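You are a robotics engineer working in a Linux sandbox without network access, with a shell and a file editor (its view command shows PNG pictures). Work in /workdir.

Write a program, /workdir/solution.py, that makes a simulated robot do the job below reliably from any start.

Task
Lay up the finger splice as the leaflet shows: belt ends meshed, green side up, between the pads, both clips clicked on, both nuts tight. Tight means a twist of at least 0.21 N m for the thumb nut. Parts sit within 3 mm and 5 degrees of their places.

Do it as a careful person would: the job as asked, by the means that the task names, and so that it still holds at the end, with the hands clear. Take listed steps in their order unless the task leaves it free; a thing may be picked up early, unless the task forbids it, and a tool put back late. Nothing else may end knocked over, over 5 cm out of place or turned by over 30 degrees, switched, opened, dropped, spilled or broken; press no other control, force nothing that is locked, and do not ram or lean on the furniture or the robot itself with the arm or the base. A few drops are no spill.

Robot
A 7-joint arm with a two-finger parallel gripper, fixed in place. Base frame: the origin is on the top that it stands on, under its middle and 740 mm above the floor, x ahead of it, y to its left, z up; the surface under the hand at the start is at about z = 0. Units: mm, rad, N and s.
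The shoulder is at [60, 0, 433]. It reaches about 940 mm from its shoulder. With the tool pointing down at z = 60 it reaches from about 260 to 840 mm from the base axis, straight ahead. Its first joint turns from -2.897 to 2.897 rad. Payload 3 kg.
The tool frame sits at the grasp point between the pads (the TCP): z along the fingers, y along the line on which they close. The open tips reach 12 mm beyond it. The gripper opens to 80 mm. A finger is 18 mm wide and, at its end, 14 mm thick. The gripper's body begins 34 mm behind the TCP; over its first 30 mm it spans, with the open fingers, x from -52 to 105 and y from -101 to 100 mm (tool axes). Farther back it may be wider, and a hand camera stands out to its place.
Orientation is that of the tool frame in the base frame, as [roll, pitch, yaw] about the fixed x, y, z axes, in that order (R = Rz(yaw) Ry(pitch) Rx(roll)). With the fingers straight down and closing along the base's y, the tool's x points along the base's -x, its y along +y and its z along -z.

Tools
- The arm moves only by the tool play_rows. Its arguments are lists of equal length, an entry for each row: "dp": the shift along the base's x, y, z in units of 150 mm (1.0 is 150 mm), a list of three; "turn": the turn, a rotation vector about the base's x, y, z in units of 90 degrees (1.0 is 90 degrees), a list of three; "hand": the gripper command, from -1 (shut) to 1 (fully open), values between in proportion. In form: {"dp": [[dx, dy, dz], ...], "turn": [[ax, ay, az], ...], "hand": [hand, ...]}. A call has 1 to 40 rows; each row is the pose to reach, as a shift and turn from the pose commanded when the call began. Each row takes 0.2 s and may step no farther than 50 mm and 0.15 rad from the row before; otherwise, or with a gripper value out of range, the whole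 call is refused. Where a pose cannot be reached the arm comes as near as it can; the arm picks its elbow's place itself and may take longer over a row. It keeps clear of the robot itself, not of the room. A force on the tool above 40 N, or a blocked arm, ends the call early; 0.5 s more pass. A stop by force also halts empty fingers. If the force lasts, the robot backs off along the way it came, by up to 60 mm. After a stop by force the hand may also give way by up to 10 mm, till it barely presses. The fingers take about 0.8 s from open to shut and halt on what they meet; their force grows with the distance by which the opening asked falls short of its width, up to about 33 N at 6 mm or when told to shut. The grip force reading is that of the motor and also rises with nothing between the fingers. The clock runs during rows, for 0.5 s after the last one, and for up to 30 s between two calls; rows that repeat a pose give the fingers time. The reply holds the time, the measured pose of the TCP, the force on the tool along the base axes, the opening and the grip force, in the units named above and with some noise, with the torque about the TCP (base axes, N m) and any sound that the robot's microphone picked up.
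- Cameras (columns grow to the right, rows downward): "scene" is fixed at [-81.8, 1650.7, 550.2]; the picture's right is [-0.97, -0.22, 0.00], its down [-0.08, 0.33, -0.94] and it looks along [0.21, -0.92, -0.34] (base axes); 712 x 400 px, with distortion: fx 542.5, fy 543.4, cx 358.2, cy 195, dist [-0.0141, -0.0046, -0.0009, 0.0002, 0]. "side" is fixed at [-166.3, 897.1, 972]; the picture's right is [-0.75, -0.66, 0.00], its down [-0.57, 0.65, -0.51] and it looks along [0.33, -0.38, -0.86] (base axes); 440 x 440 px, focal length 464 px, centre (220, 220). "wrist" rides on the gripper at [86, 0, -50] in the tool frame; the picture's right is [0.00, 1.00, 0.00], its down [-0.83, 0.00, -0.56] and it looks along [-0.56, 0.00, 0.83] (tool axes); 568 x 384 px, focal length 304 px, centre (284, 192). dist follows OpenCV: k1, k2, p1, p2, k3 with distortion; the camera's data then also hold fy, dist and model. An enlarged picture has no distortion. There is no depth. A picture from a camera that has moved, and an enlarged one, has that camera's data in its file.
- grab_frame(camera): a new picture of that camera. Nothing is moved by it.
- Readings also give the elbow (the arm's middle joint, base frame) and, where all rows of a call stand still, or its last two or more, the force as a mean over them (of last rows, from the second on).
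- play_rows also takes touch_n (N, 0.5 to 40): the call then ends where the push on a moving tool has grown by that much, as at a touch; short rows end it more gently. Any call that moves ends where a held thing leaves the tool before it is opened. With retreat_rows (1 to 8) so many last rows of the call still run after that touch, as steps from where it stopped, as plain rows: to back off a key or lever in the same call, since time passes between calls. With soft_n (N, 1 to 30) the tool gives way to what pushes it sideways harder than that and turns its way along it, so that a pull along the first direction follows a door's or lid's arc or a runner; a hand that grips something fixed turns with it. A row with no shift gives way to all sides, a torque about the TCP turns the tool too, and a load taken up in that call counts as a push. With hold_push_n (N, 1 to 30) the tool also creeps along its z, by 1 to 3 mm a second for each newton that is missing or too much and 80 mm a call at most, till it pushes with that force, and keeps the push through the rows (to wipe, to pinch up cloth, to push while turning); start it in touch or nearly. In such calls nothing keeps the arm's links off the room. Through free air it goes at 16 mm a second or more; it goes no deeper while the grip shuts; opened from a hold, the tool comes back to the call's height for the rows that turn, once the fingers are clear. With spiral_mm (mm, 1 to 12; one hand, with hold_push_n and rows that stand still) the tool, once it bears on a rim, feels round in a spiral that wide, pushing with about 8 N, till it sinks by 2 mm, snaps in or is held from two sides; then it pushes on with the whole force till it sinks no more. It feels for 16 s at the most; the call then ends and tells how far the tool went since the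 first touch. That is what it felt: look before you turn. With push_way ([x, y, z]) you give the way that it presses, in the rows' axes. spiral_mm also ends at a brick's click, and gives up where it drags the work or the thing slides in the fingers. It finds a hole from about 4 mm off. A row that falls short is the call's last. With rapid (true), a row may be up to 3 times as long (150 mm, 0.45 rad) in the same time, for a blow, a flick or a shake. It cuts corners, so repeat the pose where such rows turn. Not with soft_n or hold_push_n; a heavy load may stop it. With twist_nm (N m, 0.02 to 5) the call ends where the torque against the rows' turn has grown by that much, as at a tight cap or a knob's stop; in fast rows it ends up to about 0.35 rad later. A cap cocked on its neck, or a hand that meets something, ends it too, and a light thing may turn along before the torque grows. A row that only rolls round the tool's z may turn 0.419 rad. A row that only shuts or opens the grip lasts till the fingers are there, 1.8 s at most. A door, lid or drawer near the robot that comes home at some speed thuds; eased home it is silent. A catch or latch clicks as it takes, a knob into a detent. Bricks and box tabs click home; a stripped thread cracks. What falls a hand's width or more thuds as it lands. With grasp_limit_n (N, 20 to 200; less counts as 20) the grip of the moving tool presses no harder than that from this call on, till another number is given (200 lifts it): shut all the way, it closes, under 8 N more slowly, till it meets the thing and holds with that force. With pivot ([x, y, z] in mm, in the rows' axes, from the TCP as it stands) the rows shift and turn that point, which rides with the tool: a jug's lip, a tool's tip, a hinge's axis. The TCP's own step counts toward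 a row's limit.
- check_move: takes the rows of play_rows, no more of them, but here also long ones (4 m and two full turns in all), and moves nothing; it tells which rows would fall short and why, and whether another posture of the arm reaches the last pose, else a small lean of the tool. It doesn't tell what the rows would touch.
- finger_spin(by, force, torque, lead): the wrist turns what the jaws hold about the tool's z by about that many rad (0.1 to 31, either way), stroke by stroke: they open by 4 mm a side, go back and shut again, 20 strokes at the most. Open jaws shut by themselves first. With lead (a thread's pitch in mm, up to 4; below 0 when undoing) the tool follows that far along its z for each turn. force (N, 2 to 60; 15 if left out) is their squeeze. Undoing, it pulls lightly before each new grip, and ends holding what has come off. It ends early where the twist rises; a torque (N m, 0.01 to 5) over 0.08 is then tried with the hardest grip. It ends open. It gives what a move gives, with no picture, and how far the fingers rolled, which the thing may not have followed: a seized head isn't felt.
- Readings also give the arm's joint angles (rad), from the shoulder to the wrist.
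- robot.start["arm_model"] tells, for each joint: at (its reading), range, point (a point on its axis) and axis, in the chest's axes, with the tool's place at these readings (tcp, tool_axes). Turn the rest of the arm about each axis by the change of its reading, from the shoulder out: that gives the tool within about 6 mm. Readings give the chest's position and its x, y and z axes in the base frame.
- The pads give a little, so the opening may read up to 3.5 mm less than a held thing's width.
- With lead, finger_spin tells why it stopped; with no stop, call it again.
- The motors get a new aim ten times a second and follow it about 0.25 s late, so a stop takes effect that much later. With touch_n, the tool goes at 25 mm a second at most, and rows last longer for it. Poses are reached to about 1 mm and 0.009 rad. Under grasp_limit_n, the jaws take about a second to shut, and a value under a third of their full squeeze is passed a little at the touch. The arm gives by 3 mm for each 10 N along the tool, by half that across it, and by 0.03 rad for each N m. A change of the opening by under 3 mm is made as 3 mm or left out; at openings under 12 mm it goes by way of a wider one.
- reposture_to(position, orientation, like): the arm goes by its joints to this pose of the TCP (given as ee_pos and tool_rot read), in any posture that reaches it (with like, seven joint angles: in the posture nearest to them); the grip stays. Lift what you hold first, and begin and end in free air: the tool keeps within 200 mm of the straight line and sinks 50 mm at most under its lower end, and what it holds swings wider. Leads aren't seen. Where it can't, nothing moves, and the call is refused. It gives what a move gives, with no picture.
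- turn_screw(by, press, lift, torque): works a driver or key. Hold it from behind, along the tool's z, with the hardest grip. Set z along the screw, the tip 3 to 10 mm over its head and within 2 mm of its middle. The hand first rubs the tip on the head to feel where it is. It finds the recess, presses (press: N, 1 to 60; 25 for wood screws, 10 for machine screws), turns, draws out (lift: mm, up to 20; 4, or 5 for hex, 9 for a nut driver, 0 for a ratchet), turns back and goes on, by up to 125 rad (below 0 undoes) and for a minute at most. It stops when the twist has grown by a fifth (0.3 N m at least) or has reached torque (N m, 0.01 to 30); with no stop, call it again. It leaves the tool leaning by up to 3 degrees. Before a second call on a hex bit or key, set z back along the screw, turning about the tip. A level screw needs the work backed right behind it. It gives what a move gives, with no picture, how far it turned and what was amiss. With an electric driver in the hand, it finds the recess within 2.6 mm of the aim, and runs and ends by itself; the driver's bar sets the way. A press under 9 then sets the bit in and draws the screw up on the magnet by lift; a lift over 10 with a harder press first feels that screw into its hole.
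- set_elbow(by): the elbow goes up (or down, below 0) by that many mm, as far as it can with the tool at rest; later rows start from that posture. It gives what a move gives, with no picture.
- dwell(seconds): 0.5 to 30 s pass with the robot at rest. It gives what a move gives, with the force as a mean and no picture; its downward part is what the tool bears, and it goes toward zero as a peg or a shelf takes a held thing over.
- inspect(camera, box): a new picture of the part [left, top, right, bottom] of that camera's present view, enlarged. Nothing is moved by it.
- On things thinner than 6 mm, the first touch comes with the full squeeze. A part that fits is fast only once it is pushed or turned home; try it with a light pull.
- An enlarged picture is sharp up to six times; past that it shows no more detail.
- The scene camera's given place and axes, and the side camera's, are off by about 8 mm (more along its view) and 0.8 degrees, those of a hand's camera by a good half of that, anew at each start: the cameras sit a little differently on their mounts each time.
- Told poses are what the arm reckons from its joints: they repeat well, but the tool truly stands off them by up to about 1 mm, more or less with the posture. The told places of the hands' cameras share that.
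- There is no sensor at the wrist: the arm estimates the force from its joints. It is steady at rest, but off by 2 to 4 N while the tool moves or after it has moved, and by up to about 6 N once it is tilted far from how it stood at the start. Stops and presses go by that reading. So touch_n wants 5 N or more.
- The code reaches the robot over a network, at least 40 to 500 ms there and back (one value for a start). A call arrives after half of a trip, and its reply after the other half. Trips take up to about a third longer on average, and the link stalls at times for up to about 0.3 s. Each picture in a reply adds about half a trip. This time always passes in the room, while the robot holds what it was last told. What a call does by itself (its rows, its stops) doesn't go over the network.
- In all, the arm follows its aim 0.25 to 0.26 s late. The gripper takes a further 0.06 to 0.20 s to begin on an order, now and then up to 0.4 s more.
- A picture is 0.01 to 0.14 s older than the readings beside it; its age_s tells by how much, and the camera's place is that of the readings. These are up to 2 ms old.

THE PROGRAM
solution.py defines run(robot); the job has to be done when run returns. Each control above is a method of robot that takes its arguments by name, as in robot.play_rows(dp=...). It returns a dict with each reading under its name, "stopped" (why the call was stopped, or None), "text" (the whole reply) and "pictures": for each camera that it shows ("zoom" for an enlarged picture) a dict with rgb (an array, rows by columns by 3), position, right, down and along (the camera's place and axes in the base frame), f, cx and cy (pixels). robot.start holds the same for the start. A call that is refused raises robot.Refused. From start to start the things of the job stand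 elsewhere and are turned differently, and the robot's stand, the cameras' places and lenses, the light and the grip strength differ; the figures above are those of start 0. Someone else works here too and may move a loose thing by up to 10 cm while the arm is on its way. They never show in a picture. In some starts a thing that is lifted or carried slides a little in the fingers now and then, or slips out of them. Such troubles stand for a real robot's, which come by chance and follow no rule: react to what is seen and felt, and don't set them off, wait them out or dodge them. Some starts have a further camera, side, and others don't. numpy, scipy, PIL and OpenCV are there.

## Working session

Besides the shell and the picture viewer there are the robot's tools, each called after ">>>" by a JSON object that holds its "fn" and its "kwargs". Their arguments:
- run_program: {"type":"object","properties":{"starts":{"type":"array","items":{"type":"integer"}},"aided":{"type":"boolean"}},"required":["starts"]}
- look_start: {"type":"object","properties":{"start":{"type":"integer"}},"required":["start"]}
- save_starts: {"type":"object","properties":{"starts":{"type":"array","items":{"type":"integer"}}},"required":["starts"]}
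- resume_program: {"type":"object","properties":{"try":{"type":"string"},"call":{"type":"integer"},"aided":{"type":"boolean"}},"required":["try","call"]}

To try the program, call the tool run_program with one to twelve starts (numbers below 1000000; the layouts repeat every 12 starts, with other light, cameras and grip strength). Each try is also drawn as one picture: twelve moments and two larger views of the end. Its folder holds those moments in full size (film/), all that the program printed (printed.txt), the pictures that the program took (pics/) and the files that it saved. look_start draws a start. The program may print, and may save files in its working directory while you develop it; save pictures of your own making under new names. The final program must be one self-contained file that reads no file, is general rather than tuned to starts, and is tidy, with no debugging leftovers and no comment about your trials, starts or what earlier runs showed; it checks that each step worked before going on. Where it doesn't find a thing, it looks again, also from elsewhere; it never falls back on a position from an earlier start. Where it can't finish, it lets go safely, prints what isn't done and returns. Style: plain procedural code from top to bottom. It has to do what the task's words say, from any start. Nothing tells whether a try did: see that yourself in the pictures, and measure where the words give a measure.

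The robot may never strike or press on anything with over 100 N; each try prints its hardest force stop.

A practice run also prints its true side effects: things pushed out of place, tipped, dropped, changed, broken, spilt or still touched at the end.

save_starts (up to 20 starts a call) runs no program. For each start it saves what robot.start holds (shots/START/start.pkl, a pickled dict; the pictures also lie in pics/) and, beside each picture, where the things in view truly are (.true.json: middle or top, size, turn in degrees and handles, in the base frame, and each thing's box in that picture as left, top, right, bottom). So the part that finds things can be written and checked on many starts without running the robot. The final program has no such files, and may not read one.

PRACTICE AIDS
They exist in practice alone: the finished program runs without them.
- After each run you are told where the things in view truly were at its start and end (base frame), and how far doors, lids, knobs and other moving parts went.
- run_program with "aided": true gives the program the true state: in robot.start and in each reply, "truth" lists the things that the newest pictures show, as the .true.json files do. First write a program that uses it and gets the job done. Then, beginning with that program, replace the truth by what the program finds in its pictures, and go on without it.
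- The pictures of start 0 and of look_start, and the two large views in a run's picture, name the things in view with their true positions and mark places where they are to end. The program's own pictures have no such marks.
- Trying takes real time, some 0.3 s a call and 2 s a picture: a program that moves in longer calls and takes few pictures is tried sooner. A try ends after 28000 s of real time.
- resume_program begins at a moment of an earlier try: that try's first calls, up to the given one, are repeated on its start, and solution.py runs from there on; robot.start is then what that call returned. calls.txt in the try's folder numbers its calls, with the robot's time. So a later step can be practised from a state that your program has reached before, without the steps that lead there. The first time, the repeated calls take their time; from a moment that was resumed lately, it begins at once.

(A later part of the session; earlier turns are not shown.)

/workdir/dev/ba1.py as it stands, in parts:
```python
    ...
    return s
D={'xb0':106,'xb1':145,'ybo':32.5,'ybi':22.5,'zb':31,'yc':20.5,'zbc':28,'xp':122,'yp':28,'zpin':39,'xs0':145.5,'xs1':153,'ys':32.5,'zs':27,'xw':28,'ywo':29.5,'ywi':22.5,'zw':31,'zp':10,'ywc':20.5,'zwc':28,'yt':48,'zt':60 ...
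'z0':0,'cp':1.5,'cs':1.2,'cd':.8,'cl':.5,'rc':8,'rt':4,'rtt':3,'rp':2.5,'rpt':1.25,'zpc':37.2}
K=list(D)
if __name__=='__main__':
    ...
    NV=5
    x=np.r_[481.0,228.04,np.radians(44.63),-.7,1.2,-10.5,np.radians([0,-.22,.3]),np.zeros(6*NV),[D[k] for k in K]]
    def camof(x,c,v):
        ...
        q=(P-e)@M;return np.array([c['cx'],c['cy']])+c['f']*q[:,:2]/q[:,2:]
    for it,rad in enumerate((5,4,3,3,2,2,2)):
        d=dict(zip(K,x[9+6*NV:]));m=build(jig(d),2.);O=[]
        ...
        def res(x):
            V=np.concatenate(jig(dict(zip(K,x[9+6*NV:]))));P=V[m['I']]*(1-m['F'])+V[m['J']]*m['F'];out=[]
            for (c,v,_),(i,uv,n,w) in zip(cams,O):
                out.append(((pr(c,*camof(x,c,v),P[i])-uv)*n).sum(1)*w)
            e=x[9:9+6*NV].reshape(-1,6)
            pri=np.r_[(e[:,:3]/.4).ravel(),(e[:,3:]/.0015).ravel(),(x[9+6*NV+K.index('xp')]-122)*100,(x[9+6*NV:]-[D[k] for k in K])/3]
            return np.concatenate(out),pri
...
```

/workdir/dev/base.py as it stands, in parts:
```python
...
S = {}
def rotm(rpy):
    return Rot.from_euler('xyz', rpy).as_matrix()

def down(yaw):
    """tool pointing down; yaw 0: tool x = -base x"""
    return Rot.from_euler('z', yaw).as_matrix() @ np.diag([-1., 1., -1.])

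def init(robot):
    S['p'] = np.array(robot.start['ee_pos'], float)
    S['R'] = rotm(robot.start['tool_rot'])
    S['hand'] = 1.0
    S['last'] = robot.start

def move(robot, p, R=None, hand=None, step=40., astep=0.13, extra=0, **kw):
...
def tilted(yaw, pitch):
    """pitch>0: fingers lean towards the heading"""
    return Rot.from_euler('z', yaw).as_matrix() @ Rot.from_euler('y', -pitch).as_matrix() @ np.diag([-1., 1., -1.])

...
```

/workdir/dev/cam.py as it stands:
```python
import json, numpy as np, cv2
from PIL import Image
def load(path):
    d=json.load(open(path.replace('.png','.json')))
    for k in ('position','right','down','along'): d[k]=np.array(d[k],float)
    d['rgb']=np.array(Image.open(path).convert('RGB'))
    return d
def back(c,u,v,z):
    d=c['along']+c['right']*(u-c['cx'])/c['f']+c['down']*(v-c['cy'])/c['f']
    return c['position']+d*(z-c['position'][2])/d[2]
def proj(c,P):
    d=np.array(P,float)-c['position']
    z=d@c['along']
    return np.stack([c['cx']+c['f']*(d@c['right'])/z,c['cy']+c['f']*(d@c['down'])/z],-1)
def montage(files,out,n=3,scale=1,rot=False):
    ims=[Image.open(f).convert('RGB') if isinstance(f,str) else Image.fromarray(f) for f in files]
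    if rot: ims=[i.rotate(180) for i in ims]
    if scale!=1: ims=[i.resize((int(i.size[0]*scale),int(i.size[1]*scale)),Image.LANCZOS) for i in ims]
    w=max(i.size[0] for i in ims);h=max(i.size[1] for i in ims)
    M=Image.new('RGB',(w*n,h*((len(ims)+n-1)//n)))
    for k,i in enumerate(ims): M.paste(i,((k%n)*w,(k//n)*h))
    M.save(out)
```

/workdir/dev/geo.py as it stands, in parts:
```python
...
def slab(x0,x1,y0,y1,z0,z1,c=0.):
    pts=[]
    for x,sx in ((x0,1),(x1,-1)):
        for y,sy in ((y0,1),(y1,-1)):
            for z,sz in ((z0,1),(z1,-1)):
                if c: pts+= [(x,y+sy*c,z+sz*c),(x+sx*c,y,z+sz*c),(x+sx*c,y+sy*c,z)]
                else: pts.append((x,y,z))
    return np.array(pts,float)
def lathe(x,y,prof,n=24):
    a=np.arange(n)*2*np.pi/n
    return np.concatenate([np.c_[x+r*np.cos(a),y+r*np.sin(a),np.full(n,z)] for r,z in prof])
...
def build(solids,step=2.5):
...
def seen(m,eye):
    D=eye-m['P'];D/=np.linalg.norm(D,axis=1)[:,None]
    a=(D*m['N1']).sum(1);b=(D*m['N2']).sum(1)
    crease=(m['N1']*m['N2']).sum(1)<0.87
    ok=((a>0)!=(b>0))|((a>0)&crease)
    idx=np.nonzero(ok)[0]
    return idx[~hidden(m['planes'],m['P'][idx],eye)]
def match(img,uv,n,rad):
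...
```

```bash
cd /workdir; python3 - <<'EOF'
s=open('dev/ba1.py').read()
a=s.index("D={'xb0'");b=s.index("K=list(D)")
s=s[:a]+"""D={'xb0': 103.66, 'xb1': 141.87, 'ybo': 31.84, 'ybi': 21.98, 'zb': 35.45, 'yc': 20.03, 'zbc': 32.38, 'xp': 119.35, 'yp': 27.4, 'zpin': 43.25, 'xs0': 142.41, 'xs1': 149.72, 'ys': 31.82, 'zs': 31.5, 'xw': 27.41, 'ywo': 28.91, 'ywi': 21.98, 'zw': 35.46, 'zp': 14.86, 'ywc': 20.04, 'zwc': 32.4, 'yt': 47.0, 'zt': 64.13, 'xd0': 44.98, 'xd1': 141.8, 'yd': 13.73, 'zd': 24.67, 'xl0': 28.2, 'xl1': 31.2, 'yl': 19.6, 'zl': 17.8, 'L': 169.74, 'W': 62.65, 'zc': 37.61, 'z0': 5.0, 'cp': 0.8, 'cs': 1.18, 'cd': 0.78, 'cl': 0.6, 'rc': 7.79, 'rt': 3.89, 'rtt': 2.93, 'rp': 2.47, 'rpt': 1.25, 'zpc': 41.5}
"""+s[b:]
s=s.replace("x=np.r_[481.0,228.04,np.radians(44.63),-.7,1.2,-10.5,np.radians([0,-.22,.3]),np.zeros(6*NV)","E0=np.array([[0.08,-0.13,-0.04,-1.12,0.81,-0.85],[-0.11,-0.15,0.26,-0.96,0.66,0.33],[-0.06,-0.1,0.06,-0.34,0.53,0.66],[-0.16,0.43,-0.14,0.05,-0.09,-0.04],[0.26,-0.04,-0.15,-1.15,1.28,0.51]])*[1,1,1,.001,.001,.001];x=np.r_[481.03,228.04,np.radians(44.63),-.72,1.19,-4.53,np.radians([-.01,-.22,.3]),E0.ravel()")
s=s.replace("(5,4,3,3,2,2,2)","(3,3,2,2,2,2)").replace("-[D[k] for k in K])/3]","-[D[k] for k in K])/30]")
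open('dev/ba1.py','w').write(s)
EOF
python3 dev/ba1.py
```

```text
3 0.18432061582861342 16654
3 0.1818427839654964 17173
2 0.15778913434223366 17099
2 0.15670584461327464 14819
2 0.14298518012196018 16393
2 0.1494760066141664 14566
[481.   228.05] 44.77516808937548 [ -1.22   1.33 -11.09] [-0.01 -0.13  0.18]
[[-0.01 -0.16  0.24 -0.76  0.47 -0.36]
 [-0.   -0.11  0.11 -1.07  0.59  0.24]
 [ 0.01  0.04 -0.09 -0.45  0.36  0.55]
 [-0.15  0.24 -0.04  0.53  0.22 -0.05]
 [ 0.15 -0.01 -0.21 -1.04  0.78  0.24]]
{'xb0': 105.97, 'xb1': 145.03, 'ybo': 32.54, 'ybi': 22.47, 'zb': 35.79, 'yc': 20.47, 'zbc': 32.67, 'xp': 122.0, 'yp': 28.01, 'zpin': 43.77, 'xs0': 145.58, 'xs1': 153.05, 'ys': 32.53, 'zs': 31.76, 'xw': 28.02, 'ywo': 29.55, 'ywi': 22.47, 'zw': 35.82, 'zp': 14.75, 'ywc': 20.48, 'zwc': 32.69, 'yt': 48.02, 'zt': 65.11, 'xd0': 45.98, 'xd1': 144.97, 'yd': 14.03, 'zd': 24.78, 'xl0': 30.02, 'xl1': 31.16, 'yl': 19.07, 'zl': 17.24, 'L': 173.1, 'W': 64.03, 'zc': 39.63, 'z0': 5.0, 'cp': -0.01, 'cs': 1.2, 'cd': 0.8, 'cl': -0.57, 'rc': 7.97, 'rt': 3.96, 'rtt': 2.99, 'rp': 2.52, 'rpt': 1.28, 'zpc': 41.98}
```

```bash
cd /workdir; cat >> dev/cam.py <<'EOF'
from scipy.spatial.transform import Rotation as Rot
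def fix(c,t,r):
    M=np.stack([c['right'],c['down'],c['along']],1);c=dict(c)
    c['position']=c['position']+M@t;M=M@Rot.from_rotvec(r).as_matrix()
    c['right'],c['down'],c['along']=M.T
    return c
def rect(c,ctr,yaw,z,w,h,s):
    x,y=np.meshgrid((np.arange(int(w*s))+.5)/s-w/2,h/2-(np.arange(int(h*s))+.5)/s)
    P=np.stack([ctr[0]+x*np.cos(yaw)-y*np.sin(yaw),ctr[1]+x*np.sin(yaw)+y*np.cos(yaw),0*x+z],-1)
    uv=(proj(c,P)-.5).astype(np.float32)
    return cv2.remap(c['rgb'],uv[...,0],uv[...,1],cv2.INTER_CUBIC)
EOF
python3 -c "
import sys,glob; sys.path.insert(0,'dev')
from cam import *
L=lambda n:fix(load('runs/004_start1/pics/'+n+'_zoom.png'),[-1.22,1.33,-11.09],np.radians([-.01,-.13,.18]))
montage([rect(L('032'),(652,537),np.radians(-102),19,180,130,5),rect(L('033'),(640,478),np.radians(-102),19,90,65,10)[:, :]],'pics/m.png',2)
"
```

```text
(no output)
```

View /workdir/pics/m.png

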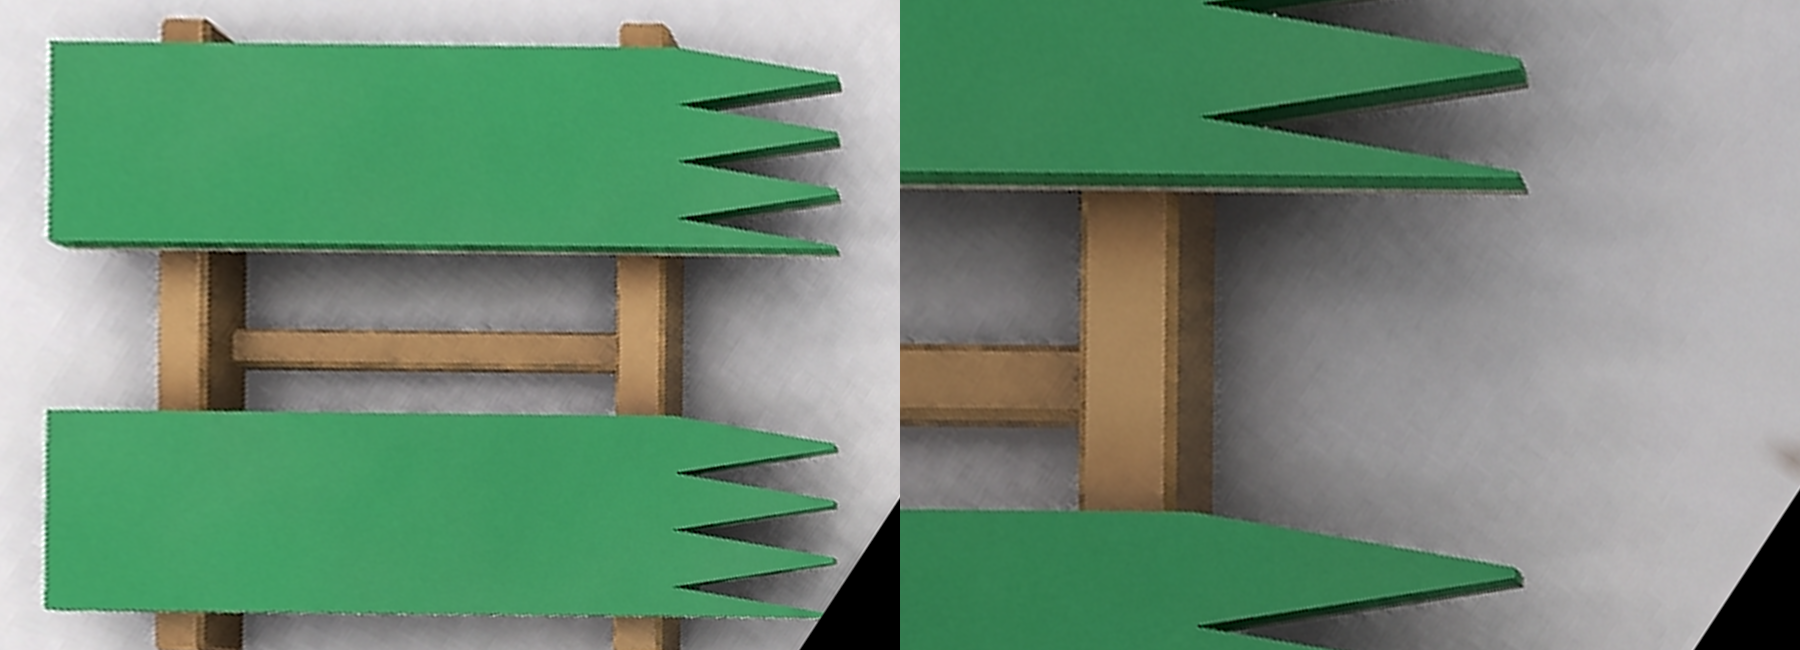

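```bash
cd /workdir; cat > dev/ba2.py <<'EOF'
import sys,glob; sys.path.insert(0,'dev')
from cam import *
from geo import *
np.set_printoptions(precision=2,suppress=True)
L=lambda n:fix(load('runs/004_start1/pics/%03d_zoom.png'%n),[-1.22,1.33,-11.09],np.radians([-.01,-.13,.18]))
def clip(d): return [slab(-d['bw'],d['bw'],-d['bl'],d['bl'],6,d['bt'],d['bc']),slab(-d['fw'],d['fw'],-d['fl'],d['fl'],d['f0'],6.01+d['f1'],d['fc']),slab(-d['hw'],d['hw'],-d['hl'],d['hl'],d['h0'],d['ht'],d['hc'])]
def pad(d): return [slab(-d['l'],d['l'],-d['w'],d['w'],0,d['h'],d['c'])]
def plate(d): return [slab(-d['w'],d['w'],-d['l'],d['l'],0,d['h'])]+[lathe(0,s*d['y'],[(d['r'],d['h']),(d['r'],d['h']+.01)]) for s in (1,-1)]
def nut(d): return [lathe(0,0,[(d['R'],0),(d['R'],d['h'])]),lathe(0,0,[(d['r'],d['h']),(d['r'],d['h']+.01)])]
def belt(d):
    p=2*d['w']/3.5;pr=lambda q:np.array([(x,y,z) for x,y in q for z in (0,5.)])
    s=[slab(-79,d['root'],-d['w'],d['w'],0,5)]
    for k in range(3):
        y=d['w']-p*(k+.5);s.append(pr([(d['root'],y-p/2),(d['root'],y+p/2),(d['tip'],y+d['b']),(d['tip'],y-d['b'])]))
    s.append(pr([(d['root'],-d['w']),(d['root'],-d['w']+p/2),(d['tip'],-d['w']+d['b']),(d['tip'],-d['w'])]))
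    return s
def fit(fn,D,ns,p0,R0,rads=(20,12,8,5,3,2,2)):
    K=list(D);cams=[L(n) for n in ns]
    for c in cams: c['img']=cv2.GaussianBlur(np.sqrt(c['rgb'].astype(np.float32))*16,(0,0),0.8)
    nv=len(ns);x=np.r_[p0,0,np.zeros(2*nv),[D[k] for k in K]];o=4+2*nv
    def camof(x,c,v):
        M=np.stack([c['right'],c['down'],c['along']],1);R=Rot.from_euler('z',x[3]).as_matrix()@R0
        return R.T@(c['position']+M[:,:2]@x[4+2*v:6+2*v]-x[:3]),R.T@M
    def pr(c,e,M,P):
        q=(P-e)@M;return np.array([c['cx'],c['cy']])+c['f']*q[:,:2]/q[:,2:]
    for rad in rads:
        m=build(fn(dict(zip(K,x[o:]))),.7);O=[]
        for v,c in enumerate(cams):
            e,M=camof(x,c,v);i=seen(m,e);uv=pr(c,e,M,m['P'][i]);t=pr(c,e,M,m['P'][i]+m['T'][i])-uv
            n=np.c_[-t[:,1],t[:,0]];n/=np.linalg.norm(n,axis=1)[:,None]
            ok=(uv>5).all(1)&(uv<[563,379]).all(1);i,uv,n=i[ok],uv[ok],n[ok]
            dd,g=match(c['img'],uv,n,rad);ok=g>2
            O.append((i[ok],(uv+n*dd[:,None])[ok],n[ok],np.minimum(g[ok]/15,1)))
        def res(x):
            V=np.concatenate(fn(dict(zip(K,x[o:]))));P=V[m['I']]*(1-m['F'])+V[m['J']]*m['F']
            out=[((pr(c,*camof(x,c,v),P[i])-uv)*n).sum(1)*w for v,(c,(i,uv,n,w)) in enumerate(zip(cams,O))]
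            return np.concatenate(out),np.r_[(x[2]-p0[2])*10,x[4:o]/.5,(x[o:]-[D[k] for k in K])*(100 if rad>6 else 1)]
        for _ in range(4):
            r0,q0=res(x);w=1/np.sqrt(1+(r0/(rad/4))**2)*0.5;Jm=[]
            for k in range(len(x)):
                y=x.copy();y[k]+=1e-5;r1,p1=res(y);Jm.append(np.r_[(r1-r0)*w,p1-q0]/1e-5)
            x=x-np.linalg.lstsq(np.array(Jm).T,np.r_[r0*w,q0],rcond=None)[0]
    print(fn.__name__,np.median(np.abs(r0)).round(2),x[:3],np.degrees(x[3]).round(1),x[4:o],{k:round(float(v),2) for k,v in zip(K,x[o:])})
    m=build(fn(dict(zip(K,x[o:]))),.4);c=cams[0];e,M=camof(x,c,0);im=c['rgb'].copy()
    for u in pr(c,e,M,m['P'][seen(m,e)]):
        if 0<=u[0]<im.shape[1] and 0<=u[1]<im.shape[0]: im[int(u[1]),int(u[0])]=(0,0,255)
    return im
Z=lambda a:Rot.from_euler('z',a,degrees=True).as_matrix()
out=[]
DC=dict(bw=9,bl=36,bt=15,bc=.3,fw=8,fl=18.5,f0=0,f1=0,fc=1.2,hw=8,hl=18,h0=15,ht=29,hc=2)
for ns,c,a in (((36,40),(726,391,9),33),((43,47),(726,276,9),-24)):
    R=Z(a)@Rot.from_euler('y',90,degrees=True).as_matrix()
    out.append(fit(clip,DC,ns,np.array(c)-R@[0,0,14.5],R))
out.append(fit(plate,dict(w=25,l=62,h=12,y=48,r=4.7),(50,54),(568,98,0),Z(14)))
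out.append(fit(nut,dict(R=14.5,h=18,r=4.3),(57,61),(459,-42,0),Z(14)))
out.append(fit(pad,dict(l=28,w=20,h=10,c=1.5),(64,68),(287,198,0),Z(-92)))
out.append(fit(belt,dict(w=20,root=47,tip=79,b=.5),(32,33),(688,529,14),Z(-102),(8,5,3,2,2)))
montage(out,'pics/m.png',3)
EOF
python3 dev/ba2.py
```

```text
clip 0.17 [714.08 385.07   8.99] -0.1 [ 0.22  0.01 -0.16  0.28] {'bw': 8.6, 'bl': 35.71, 'bt': 14.59, 'bc': -0.05, 'fw': 8.96, 'fl': 17.95, 'f0': 0.17, 'f1': -0.23, 'fc': 1.0, 'hw': 8.26, 'hl': 16.87, 'h0': 16.03, 'ht': 28.0, 'hc': 1.12}
clip 0.2 [712.88 283.65   8.99] 0.1 [ 0.06  0.04 -0.42  0.32] {'bw': 8.62, 'bl': 35.76, 'bt': 14.8, 'bc': 0.0, 'fw': 8.96, 'fl': 17.94, 'f0': 0.3, 'f1': -0.04, 'fc': 1.02, 'hw': 8.92, 'hl': 16.9, 'h0': 14.93, 'ht': 28.8, 'hc': 1.93}
plate 0.14 [567.9   99.55  -0.01] -0.4 [-0.02 -0.08 -0.36  0.34] {'w': 24.69, 'l': 61.46, 'h': 12.06, 'y': 47.78, 'r': 5.12}
nut 0.28 [459.61 -40.03  -0.  ] -4.2 [ 0.1   0.13 -0.14  0.03] {'R': 14.89, 'h': 17.36, 'r': 4.35}
pad 0.08 [286.67 198.45  -0.01] -0.6 [ 0.42  0.3  -0.31  0.2 ] {'l': 27.86, 'w': 19.93, 'h': 9.96, 'c': 1.2}
belt 0.14 [687.47 530.63  14.  ] -0.6 [ 0.04  0.03 -0.04  0.01] {'w': 19.92, 'root': 47.0, 'tip': 78.54, 'b': 0.41}
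```

View /workdir/pics/m.png

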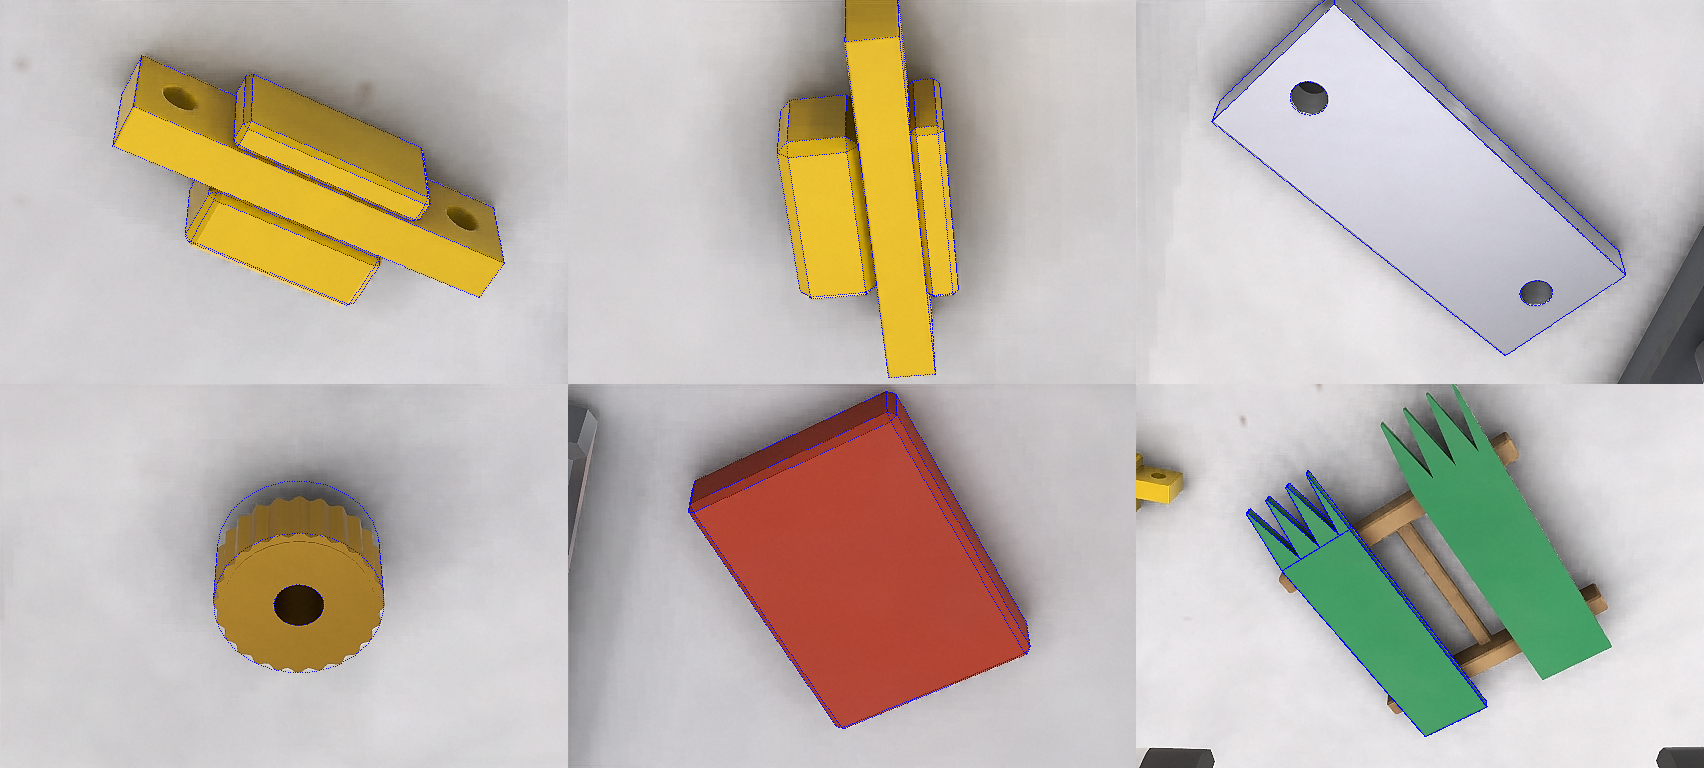

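```bash
cd /workdir; python3 -c "
import sys,glob,pickle; sys.path.insert(0,'dev')
from cam import *
np.set_printoptions(precision=1,suppress=True,linewidth=150)
c=load('shots/7/pics/000_wrist.png')
for uv in [(187,286),(132,10),(5,286),(80,45)]: print(back(c,*uv,100))
ims=[]
for i in (0,2,3,6,8,10):
    c=load(f'shots/{i}/pics/000_side.png')
    im=rect(c,(50,0),0,100,700,700,0.6)
    for k in range(-300,401,100):
        cv2.line(im,(int((k+300)*.6),0),(int((k+300)*.6),420),(255,0,0) if k==0 else (0,200,255),1)
        cv2.line(im,(0,int((350-k)*.6)),(420,int((350-k)*.6)),(255,0,0) if k==0 else (0,200,255),1)
    ims.append(im)
montage(ims,'pics/m.png',3)
for i in (0,1,7):
    print(pickle.load(open(f'shots/{i}/start.pkl','rb'))['arm_model'])
"
```

```text
[150.9 204.8 100. ]
[-150.8  219.4  100. ]
[151.5 -26.4 100. ]
[-128.   174.1  100. ]
{'at': [0.95539, -0.22515, 0.03787, 2.74488, 0.01326, 0.62273, 0.98], 'range': [[-2.86234, 2.86234], [-1.72788, 1.72788], [-2.86234, 2.86234], [0.10472, 3.03687], [-2.86234, 2.86234], [-0.57596, 3.12414], [-3.64774, 2.07694]], 'point': [[60.0, 0.0, 0.0], [60.0, 0.0, 0.0], [19.3, -57.6, 308.1], [63.1, 9.8, 326.5], [223.9, 252.0, 62.4], [223.9, 252.0, 62.4], [272.8, 325.0, -44.7]], 'axis': [[0.0, 0.0, 1.0], [-0.8166, 0.5772, 0.0], [-0.1289, -0.1823, 0.9748], [-0.8373, 0.5467, -0.0085], [0.3241, 0.4839, -0.8129], [-0.8314, 0.5557, -0.0007], [0.0, -0.0013, -1.0]], 'slides': [False, False, False, False, False, False, False], 'tcp': [272.8, 324.9, -144.7], 'tool_axes': [[-1.0, -0.0016, 0.0], [-0.0016, 1.0, -0.0013], [0.0, -0.0013, -1.0]]}
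{'at': [-0.01222, -0.17436, 0.01571, 2.46807, 0.00419, 0.84718, 0.00175], 'range': [[-2.86234, 2.86234], [-1.72788, 1.72788], [-2.86234, 2.86234], [0.10472, 3.03687], [-2.86234, 2.86234], [-0.57596, 3.12414], [-3.64774, 2.07694]], 'point': [[60.0, 0.0, 0.0], [60.0, 0.0, 0.0], [5.2, 0.7, 311.2], [86.4, 1.0, 325.6], [429.0, 1.5, 133.3], [429.0, 1.5, 133.3], [517.0, 1.6, 26.4]], 'axis': [[0.0, 0.0, 1.0], [0.0122, 0.9999, 0.0], [-0.1735, 0.0021, 0.9848], [-0.0032, 1.0, -0.0027], [0.7498, 0.0006, -0.6616], [-0.0005, 1.0, 0.0004], [0.0007, 0.0004, -1.0]], 'slides': [False, False, False, False, False, False, False], 'tcp': [517.1, 1.7, -73.6], 'tool_axes': [[-1.0, 0.0012, -0.0007], [0.0012, 1.0, 0.0004], [0.0007, 0.0004, -1.0]]}
{'at': [0.85364, -0.89186, 1.22173, 2.7571, 0.98192, 1.06517, 1.26728], 'range': [[-2.86234, 2.86234], [-1.72788, 1.72788], [-2.86234, 2.86234], [0.10472, 3.03687], [-2.86234, 2.86234], [-0.57596, 3.12414], [-3.64774, 2.07694]], 'point': [[60.0, 0.0, 0.0], [60.0, 0.0, 0.0], [-101.6, -185.4, 198.5], [-148.4, -121.1, 220.4], [-107.2, 241.5, 75.1], [-107.2, 241.5, 75.1], [-80.6, 325.6, -31.7]], 'axis': [[0.0, 0.0, 1.0], [-0.7537, 0.6572, 0.0], [-0.5115, -0.5866, 0.628], [-0.6456, -0.2199, -0.7313], [0.2614, 0.8362, -0.4822], [-0.9553, 0.2957, -0.005], [0.0055, 0.0009, -1.0]], 'slides': [False, False, False, False, False, False, False], 'tcp': [-80.1, 325.7, -131.7], 'tool_axes': [[-1.0, -0.0034, -0.0055], [-0.0034, 1.0, 0.0009], [0.0055, 0.0009, -1.0]]}
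```

View /workdir/pics/m.png

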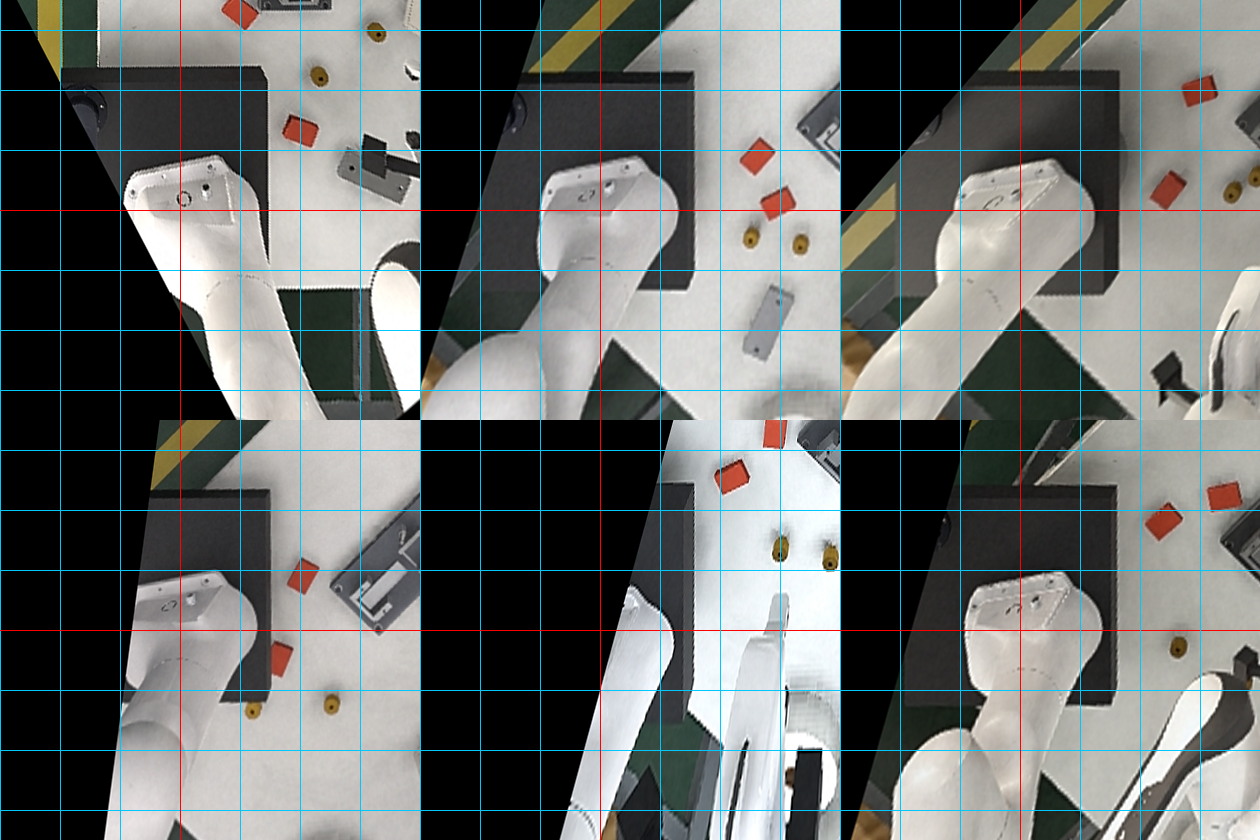

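```bash
cd /workdir; cat dev/base.py > solution.py; cat >> solution.py <<'EOF'

def chk(robot, name, pts):
    dp = [((np.array(p) - S['p']) / 150).tolist() for p, R in pts]
    tn = [(Rot.from_matrix(R @ S['R'].T).as_rotvec() / (np.pi / 2)).tolist() for p, R in pts]
    r = robot.check_move(dp=dp, turn=tn, hand=[1] * len(dp))
    print(name, {k: v for k, v in r.items() if k != 'pictures'})

def brief(r, p=None):
    print('  t', r['time'], 'err', np.round(np.array(r['ee_pos']) - S['p'], 1), np.round(Rot.from_matrix(rotm(r['tool_rot']) @ S['R'].T).as_rotvec() * 1000), r['ft_force'], r['joint angles'], r['stopped'])

def run(robot):
    init(robot)
    rad = np.radians
    chk(robot, 'ok', [([400, 0, 100], down(0))])
    chk(robot, 'far', [([700, 200, 100], down(0)), ([840, 300, 15], down(0))])
    chk(robot, 'near', [([300, 0, 100], down(0)), ([190, 20, 15], down(0))])
    chk(robot, 'near tilt', [([300, 0, 100], tilted(0, rad(-25))), ([190, 20, 15], tilted(0, rad(-25)))])
    chk(robot, 'into platform', [([300, 300, 200], down(rad(60))), ([100, 300, 100], down(rad(60))), ([60, 240, 20], down(0))])
    chk(robot, 'into platform2', [([300, 300, 200], down(rad(60))), ([100, 300, 200], down(rad(60))), ([100, 190, 150], tilted(rad(90), rad(-10))), ([100, 190, 60], tilted(rad(90), rad(-10)))])
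    move(robot, [450, 180, 150], down(0), extra=1); brief(S['last'])
    for d in ([.3, 0, 0], [.3, 0, 0], [0, .3, 0], [0, -.6, 0], [-1, 0, 0], [0, 0, -.5], [0, 0, 1], [2, 0, 0]):
        r = move(robot, S['p'] + d); print(d, end=''); brief(r)
    brief(robot.dwell(seconds=1))
    for a in (90, 180, 220, 235, 250, 265, 280):
        r = move(robot, S['p'], down(rad(a))); print(a, end=''); brief(r)
    print(r['text'])
    for a in (200, 100, 0, -80, -100, -115, -130, -145):
        r = move(robot, S['p'], down(rad(a))); print(a, end=''); brief(r)
    r = move(robot, [500, 300, 150], down(0)); brief(r)
    r = move(robot, [740, 350, 120], down(0)); brief(r)
    r = move(robot, [790, 370, 120], tilted(0, .3)); brief(r)
    r = move(robot, [500, 300, 150], down(0)); brief(r)
    r = move(robot, [300, 100, 150], tilted(0, -.3)); brief(r)
    r = move(robot, [250, 100, 80], tilted(0, -.4)); brief(r)
    print(r['text'])
EOF
```

```text
(no output)
```

>>> {"fn": "run_program", "kwargs": {"starts": [1]}}

```text
start 1: the program ran to its end; ended at 56 s after 37 calls; force stops 0; side effects: none; picture: runs/006_start1/film.png
truly, at the start (base frame, mm): fingered belt end middle [616.0, 545.0, 17.0], turned -102.0 degrees; silicone pad middle [287.0, 198.0, 5.0], turned -92.0 degrees; fingered belt end middle [688.0, 529.0, 17.0], turned -102.0 degrees; silicone pad middle [319.0, 9.0, 5.0], turned -107.0 degrees; pressure plate middle [568.0, 98.0, 6.0], turned 14.0 degrees; hold-down clip middle [726.0, 391.0, 9.0], turned 33.0 degrees; thumb nut middle [459.0, -42.0, 9.0], turned -121.0 degrees; hold-down clip middle [726.0, 276.0, 9.0], turned -24.0 degrees; thumb nut middle [415.0, -87.0, 9.0], turned -151.0 degrees; leaflet middle [739.0,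 -7.0, 133.0], turned -136.0 degrees
truly, at the end (base frame, mm): fingered belt end middle [616.0, 545.0, 17.0], turned -102.0 degrees; silicone pad middle [287.0, 198.0, 5.0], turned -92.0 degrees; fingered belt end middle [688.0, 529.0, 17.0], turned -102.0 degrees; silicone pad middle [319.0, 9.0, 5.0], turned -107.0 degrees; pressure plate middle [568.0, 98.0, 6.0], turned 14.0 degrees; hold-down clip middle [726.0, 391.0, 9.0], turned 33.0 degrees; thumb nut middle [459.0, -42.0, 9.0], turned -121.0 degrees; hold-down clip middle [726.0, 276.0, 9.0], turned -24.0 degrees; thumb nut middle [415.0, -87.0, 9.0], turned -151.0 degrees
23.9
ee_pos: [451.4, 179.7, 150.9]
tool_rot: [3.138, 0.003, 1.749]
ft_force: [2.1, 1.1, 0.0]
ft_torque: [0.07, 0.07, 0.08]
grip_width: 80.0
grasp_force: 0.0
joint angles: [-0.775, 0.658, 1.023, 2.499, -1.183, 0.602, -3.643]
elbow: [271.9, -109.0, 657.2]
joints allow a turn about the tool's z of: [6.283, 0.0]
chest position: [-0.2, 0.1, 433.0]
chest axes: [[1.0, 0.0, 0.0001], [0.0, 1.0, -0.0001], [-0.0001, 0.0001, 1.0]]
200  t 26.8 err [-0.2  0.1  0.2] [-1. -2. -3.] [0.7, 0.8, 0.2] [-0.604, 0.518, 0.866, 2.522, -1.005, 0.466, -2.344] None
100  t 30.2 err [-0.4 -0.4 -0.3] [-1.  6.  0.] [0.7, 1.5, -0.4] [-0.274, 0.38, 0.576, 2.562, -0.675, 0.33, -0.827] None
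0  t 33.6 err [-0.1 -0.2  0.1] [ 4.  4. -4.] [0.3, -0.3, -0.9] [0.12, 0.311, 0.25, 2.597, -0.286, 0.255, 0.641] None
-80  t 36.4 err [ 0.1 -0.2  0.1] [-0.  1. -0.] [0.8, 1.4, -0.7] [0.431, 0.297, -0.002, 2.604, 0.002, 0.241, 1.824] None
-100  t 37.6 err [-0.4 -0.1  0.1] [-3.  4. -5.] [-0.9, 1.0, 1.6] [0.663, 0.305, -0.188, 2.597, 0.223, 0.255, 2.018] None
-115  t 38.8 err [0.2 0.5 0.2] [ 2.  1. -1.] [0.0, 0.0, -0.6] [0.942, 0.339, -0.414, 2.58, 0.506, 0.284, 2.07] None
-130  t 40.0 err [ 0.3 -0.1  0.1] [ 2. -4.  2.] [1.5, 0.8, -1.2] [1.333, 0.449, -0.747, 2.539, 0.88, 0.393, 2.066] None
-145  t 41.9 err [ 0.6 -1.3 -0.7] [3. 2. 0.] [0.7, -0.1, -0.2] [1.787, 0.883, -1.168, 2.478, 1.363, 0.817, 2.068] None
  t 46.5 err [-0.1 -0.4 -0.5] [-2.  2. -1.] [0.4, -0.8, -0.7] [1.573, 0.789, -0.918, 2.18, 1.038, 0.716, -0.084] None
  t 48.5 err [-0.5 -0.9 -0.9] [-4.  5. -4.] [0.4, -1.6, 0.1] [0.918, 1.321, -0.803, 1.038, 0.895, 1.103, 0.154] None
  t 49.7 err [ 0.4 -0.6  0. ] [ 3.  3. -3.] [0.8, 0.1, -0.5] [0.925, 1.419, -0.836, 0.956, 0.901, 0.806, 0.218] None
  t 52.7 err [ 0.1 -0.3  0.5] [ 4. -3. -2.] [1.2, 0.0, -0.7] [1.566, 0.778, -0.909, 2.185, 1.033, 0.7, -0.079] None
  t 54.9 err [ 0.  -0.2  0. ] [ 3. -7.  1.] [1.2, -0.4, -1.4] [1.833, 0.34, -1.25, 2.889, 0.916, 0.621, -0.319] None
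  t 56.1 err [ 0.1  0.3 -0.3] [-1. -2.  2.] [0.1, -0.2, -1.0] [1.496, 0.585, -0.738, 2.817, 1.316, 0.682, -0.569] None
time: 56.1
ee_pos: [250.1, 100.3, 79.7]
tool_rot: [-3.14, -0.398, -3.14]
ft_force: [0.1, -0.2, -1.0]
ft_torque: [0.06, -0.02, 0.32]
grip_width: 80.0
grasp_force: 0.0
joint angles: [1.496, 0.585, -0.738, 2.817, 1.316, 0.682, -0.569]
elbow: [131.9, 220.9, 663.1]
joints allow a turn about the tool's z of: [2.618, -3.142]
chest position: [-0.2, 0.0, 433.0]
chest axes: [[1.0, 0.0, 0.0], [0.0, 1.0, 0.0], [0.0, 0.0, 1.0]]
```

```bash
cd /workdir; cat $(ls -d runs/*|tail -1)/printed.txt
```

```text
ok {'stopped': None, 'text': 'every row is in reach', 'every row is in reach': ''}
far {'stopped': None, 'text': 'would fall short: row 2 (row 2: the arm is stretched; short by 60.0 mm and 0.0 rad; no clear posture reaches the last pose from here)', 'would fall short': 'row 2 (row 2: the arm is stretched; short by 60.0 mm and 0.0 rad; no clear posture reaches the last pose from here)'}
near {'stopped': None, 'text': 'would fall short: row 2 (row 2: joint 4, 6 at its end (1 is at the shoulder); short by 106.0 mm and 0.0 rad; no clear posture reaches the last pose from here)', 'would fall short': 'row 2 (row 2: joint 4, 6 at its end (1 is at the shoulder); short by 106.0 mm and 0.0 rad; no clear posture reaches the last pose from here)'}
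near tilt {'stopped': None, 'text': "would fall short: row 2 (row 2: the arm would meet the robot's body; short by 53.0 mm and 0.0 rad; no clear posture reaches the last pose from here; it does with the tool turned by [-0.332, 0.367, 0.157] rad about the base axes)", 'would fall short': "row 2 (row 2: the arm would meet the robot's body; short by 53.0 mm and 0.0 rad; no clear posture reaches the last pose from here; it does with the tool turned by [-0.332, 0.367, 0.157] rad about the base axes)"}
into platform {'stopped': None, 'text': "would fall short: row 3 (row 3: the arm would meet the robot's body; short by 67.0 mm and 0.646 rad; no clear posture reaches the last pose from here)", 'would fall short': "row 3 (row 3: the arm would meet the robot's body; short by 67.0 mm and 0.646 rad; no clear posture reaches the last pose from here)"}
into platform2 {'stopped': None, 'text': "would fall short: row 3, 4 (row 3: the arm would meet the robot's body; short by 58.0 mm and 0.262 rad; no clear posture reaches the last pose from here)", 'would fall short': "row 3, 4 (row 3: the arm would meet the robot's body; short by 58.0 mm and 0.262 rad; no clear posture reaches the last pose from here)"}
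  t 2.9 err [-0.6 -0.4 -0.2] [-0.  0. -2.] [0.1, 0.3, -0.2] [0.262, 0.302, 0.136, 2.608, -0.171, 0.239, 0.559] None
[0.3, 0, 0]  t 3.7 err [-0.8 -0.6 -0.1] [-0.  0. -2.] [0.2, 0.2, -0.2] [0.26, 0.302, 0.136, 2.608, -0.169, 0.239, 0.557] None
[0.3, 0, 0]  t 4.5 err [-0.1 -0.8 -0.3] [-0.  0. -2.] [-0.2, 1.1, -1.2] [0.258, 0.302, 0.136, 2.606, -0.169, 0.239, 0.555] None
[0, 0.3, 0]  t 5.3 err [ 0.1  0.1 -0.4] [-0.  0. -2.] [-0.6, 0.8, 0.1] [0.262, 0.304, 0.136, 2.604, -0.169, 0.241, 0.559] None
[0, -0.6, 0]  t 6.1 err [ 0.1  0.3 -0.2] [-0.  0. -2.] [-0.4, 0.5, 0.3] [0.26, 0.302, 0.136, 2.604, -0.169, 0.241, 0.557] None
[-1, 0, 0]  t 6.9 err [-0.1 -0.3  0. ] [-0.  0. -2.] [-0.2, -0.3, -0.6] [0.26, 0.3, 0.136, 2.608, -0.169, 0.237, 0.557] None
[0, 0, -0.5]  t 7.7 err [-0.1 -0.3  0.4] [-0.  0. -2.] [-0.2, -0.2, -0.7] [0.26, 0.3, 0.136, 2.608, -0.169, 0.239, 0.557] None
[0, 0, 1]  t 8.5 err [-0.1 -0.3 -0.6] [-0.  0. -2.] [-0.3, -0.2, -0.6] [0.26, 0.3, 0.136, 2.608, -0.169, 0.239, 0.557] None
[2, 0, 0]  t 9.3 err [ 0.2 -0.   0.5] [-0.  0. -2.] [-0.5, -0.2, -0.8] [0.258, 0.3, 0.138, 2.602, -0.168, 0.244, 0.553] None
  t 10.9 err [ 0.2 -0.   0.5] [-0.  0. -2.] [-0.5, -0.2, -0.8] [0.258, 0.3, 0.138, 2.602, -0.168, 0.244, 0.553] None
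90  t 14.2 err [ 0.  -0.1  0.4] [2. 0. 7.] [2.2, 0.9, 0.2] [-0.094, 0.339, 0.424, 2.581, -0.503, 0.283, -0.782] None
180  t 17.3 err [0.6 0.1 0.4] [-4.  0.  0.] [-0.6, 0.3, -0.7] [-0.408, 0.422, 0.693, 2.545, -0.812, 0.375, -2.126] None
220  t 19.1 err [ 0.1 -0.1  0. ] [-4.  2.  3.] [1.3, 1.0, -0.5] [-0.534, 0.48, 0.803, 2.529, -0.932, 0.431, -2.747] None
235  t 20.3 err [ 0.  -0.1 -0.3] [-3.  0.  3.] [0.6, -0.1, -0.4] [-0.574, 0.504, 0.84, 2.524, -0.977, 0.454, -2.979] None
250  t 21.6 err [ 0.1 -0.1 -0.3] [-3. -3.  0.] [0.3, 0.1, -0.4] [-0.614, 0.527, 0.874, 2.519, -1.019, 0.475, -3.211] None
265  t 22.8 err [ 0.2 -0.  -0.3] [-2. -3. -1.] [1.3, -0.3, 0.4] [-0.649, 0.553, 0.906, 2.515, -1.059, 0.497, -3.447] None
280  t 23.9 err [-0.2 -0.   0.4] [-2. -4.  4.] [2.1, 1.1, 0.0] [-0.775, 0.658, 1.023, 2.499, -1.183, 0.602, -3.643] None
time: 23.9
ee_pos: [451.4, 179.7, 150.9]
tool_rot: [3.138, 0.003, 1.749]
ft_force: [2.1, 1.1, 0.0]
ft_torque: [0.07, 0.07, 0.08]
grip_width: 80.0
grasp_force: 0.0
joint angles: [-0.775, 0.658, 1.023, 2.499, -1.183, 0.602, -3.643]
elbow: [271.9, -109.0, 657.2]
joints allow a turn about the tool's z of: [6.283, 0.0]
chest position: [-0.2, 0.1, 433.0]
chest axes: [[1.0, 0.0, 0.0001], [0.0, 1.0, -0.0001], [-0.0001, 0.0001, 1.0]]
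200  t 26.8 err [-0.2  0.1  0.2] [-1. -2. -3.] [0.7, 0.8, 0.2] [-0.604, 0.518, 0.866, 2.522, -1.005, 0.466, -2.344] None
100  t 30.2 err [-0.4 -0.4 -0.3] [-1.  6.  0.] [0.7, 1.5, -0.4] [-0.274, 0.38, 0.576, 2.562, -0.675, 0.33, -0.827] None
0  t 33.6 err [-0.1 -0.2  0.1] [ 4.  4. -4.] [0.3, -0.3, -0.9] [0.12, 0.311, 0.25, 2.597, -0.286, 0.255, 0.641] None
-80  t 36.4 err [ 0.1 -0.2  0.1] [-0.  1. -0.] [0.8, 1.4, -0.7] [0.431, 0.297, -0.002, 2.604, 0.002, 0.241, 1.824] None
-100  t 37.6 err [-0.4 -0.1  0.1] [-3.  4. -5.] [-0.9, 1.0, 1.6] [0.663, 0.305, -0.188, 2.597, 0.223, 0.255, 2.018] None
-115  t 38.8 err [0.2 0.5 0.2] [ 2.  1. -1.] [0.0, 0.0, -0.6] [0.942, 0.339, -0.414, 2.58, 0.506, 0.284, 2.07] None
-130  t 40.0 err [ 0.3 -0.1  0.1] [ 2. -4.  2.] [1.5, 0.8, -1.2] [1.333, 0.449, -0.747, 2.539, 0.88, 0.393, 2.066] None
-145  t 41.9 err [ 0.6 -1.3 -0.7] [3. 2. 0.] [0.7, -0.1, -0.2] [1.787, 0.883, -1.168, 2.478, 1.363, 0.817, 2.068] None
  t 46.5 err [-0.1 -0.4 -0.5] [-2.  2. -1.] [0.4, -0.8, -0.7] [1.573, 0.789, -0.918, 2.18, 1.038, 0.716, -0.084] None
  t 48.5 err [-0.5 -0.9 -0.9] [-4.  5. -4.] [0.4, -1.6, 0.1] [0.918, 1.321, -0.803, 1.038, 0.895, 1.103, 0.154] None
  t 49.7 err [ 0.4 -0.6  0. ] [ 3.  3. -3.] [0.8, 0.1, -0.5] [0.925, 1.419, -0.836, 0.956, 0.901, 0.806, 0.218] None
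  t 52.7 err [ 0.1 -0.3  0.5] [ 4. -3. -2.] [1.2, 0.0, -0.7] [1.566, 0.778, -0.909, 2.185, 1.033, 0.7, -0.079] None
  t 54.9 err [ 0.  -0.2  0. ] [ 3. -7.  1.] [1.2, -0.4, -1.4] [1.833, 0.34, -1.25, 2.889, 0.916, 0.621, -0.319] None
  t 56.1 err [ 0.1  0.3 -0.3] [-1. -2.  2.] [0.1, -0.2, -1.0] [1.496, 0.585, -0.738, 2.817, 1.316, 0.682, -0.569] None
time: 56.1
ee_pos: [250.1, 100.3, 79.7]
tool_rot: [-3.14, -0.398, -3.14]
ft_force: [0.1, -0.2, -1.0]
ft_torque: [0.06, -0.02, 0.32]
grip_width: 80.0
grasp_force: 0.0
joint angles: [1.496, 0.585, -0.738, 2.817, 1.316, 0.682, -0.569]
elbow: [131.9, 220.9, 663.1]
joints allow a turn about the tool's z of: [2.618, -3.142]
chest position: [-0.2, 0.0, 433.0]
chest axes: [[1.0, 0.0, 0.0], [0.0, 1.0, 0.0], [0.0, 0.0, 1.0]]
```

```bash
cd /workdir; cat dev/base.py > solution.py; cat >> solution.py <<'EOF'
import time
def chk(robot, pts):
    dp = [((np.array(p) - S['p']) / 150).tolist() for p, R in pts]
    tn = [(np.array(w) / (np.pi / 2)).tolist() for p, w in pts]
    return robot.check_move(dp=dp, turn=tn, hand=[1] * len(dp))['text']

def run(robot):
    init(robot)
    rad = np.radians
    for P, out in (((191, 23), 10), ((143, -133), -55), ((138, -152), -55), ((186, 142), 20)):
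        a = rad(out); e = np.array([np.cos(a), np.sin(a), 0])
        for cam in ('up', 'down'):
            print(P, 'camera', cam)
            base = 0 if cam == 'up' else 180
            mid = np.array([P[0], P[1], 170]) + e * 170
            y0 = np.arctan2(-S['R'][1, 0], -S['R'][0, 0])
            move(robot, mid, down(rad(out + 90)))
            move(robot, mid, down(rad(out + 180 - base)))
            r = robot.set_elbow(by=100)
            for dphi in (-75, -50, -25, 0, 25, 50, 75):
                line = ''
                for tilt in ((25, 35, 45, 55, 65) if cam == 'down' and 0 else (15, 25, 35, 45, 55)):
                    # fingers point against e; camera up = heading along the fingers
                    R = tilted(rad(out + dphi + 180 - base), rad(tilt if cam == 'up' else -tilt))
                    w = Rot.from_matrix(R @ S['R'].T).as_rotvec()
                    p = np.array([P[0], P[1], 16.])
                    t = chk(robot, [(mid, w), (p - R[:, 2] * 80, w), (p, w)])
                    if 'every' in t: s = 'OK'
                    else:
                        import re
                        s = ('B' if 'body' in t else 'J') + re.search(r'short by (\d+)', t).group(1) + ('' if 'no clear' in t else '*') + '/' + re.search(r'short: row (\d)', t).group(1)
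                    line += '%9s' % s
                print(dphi, line)
    print(t)
EOF
```

```text
(no output)
```

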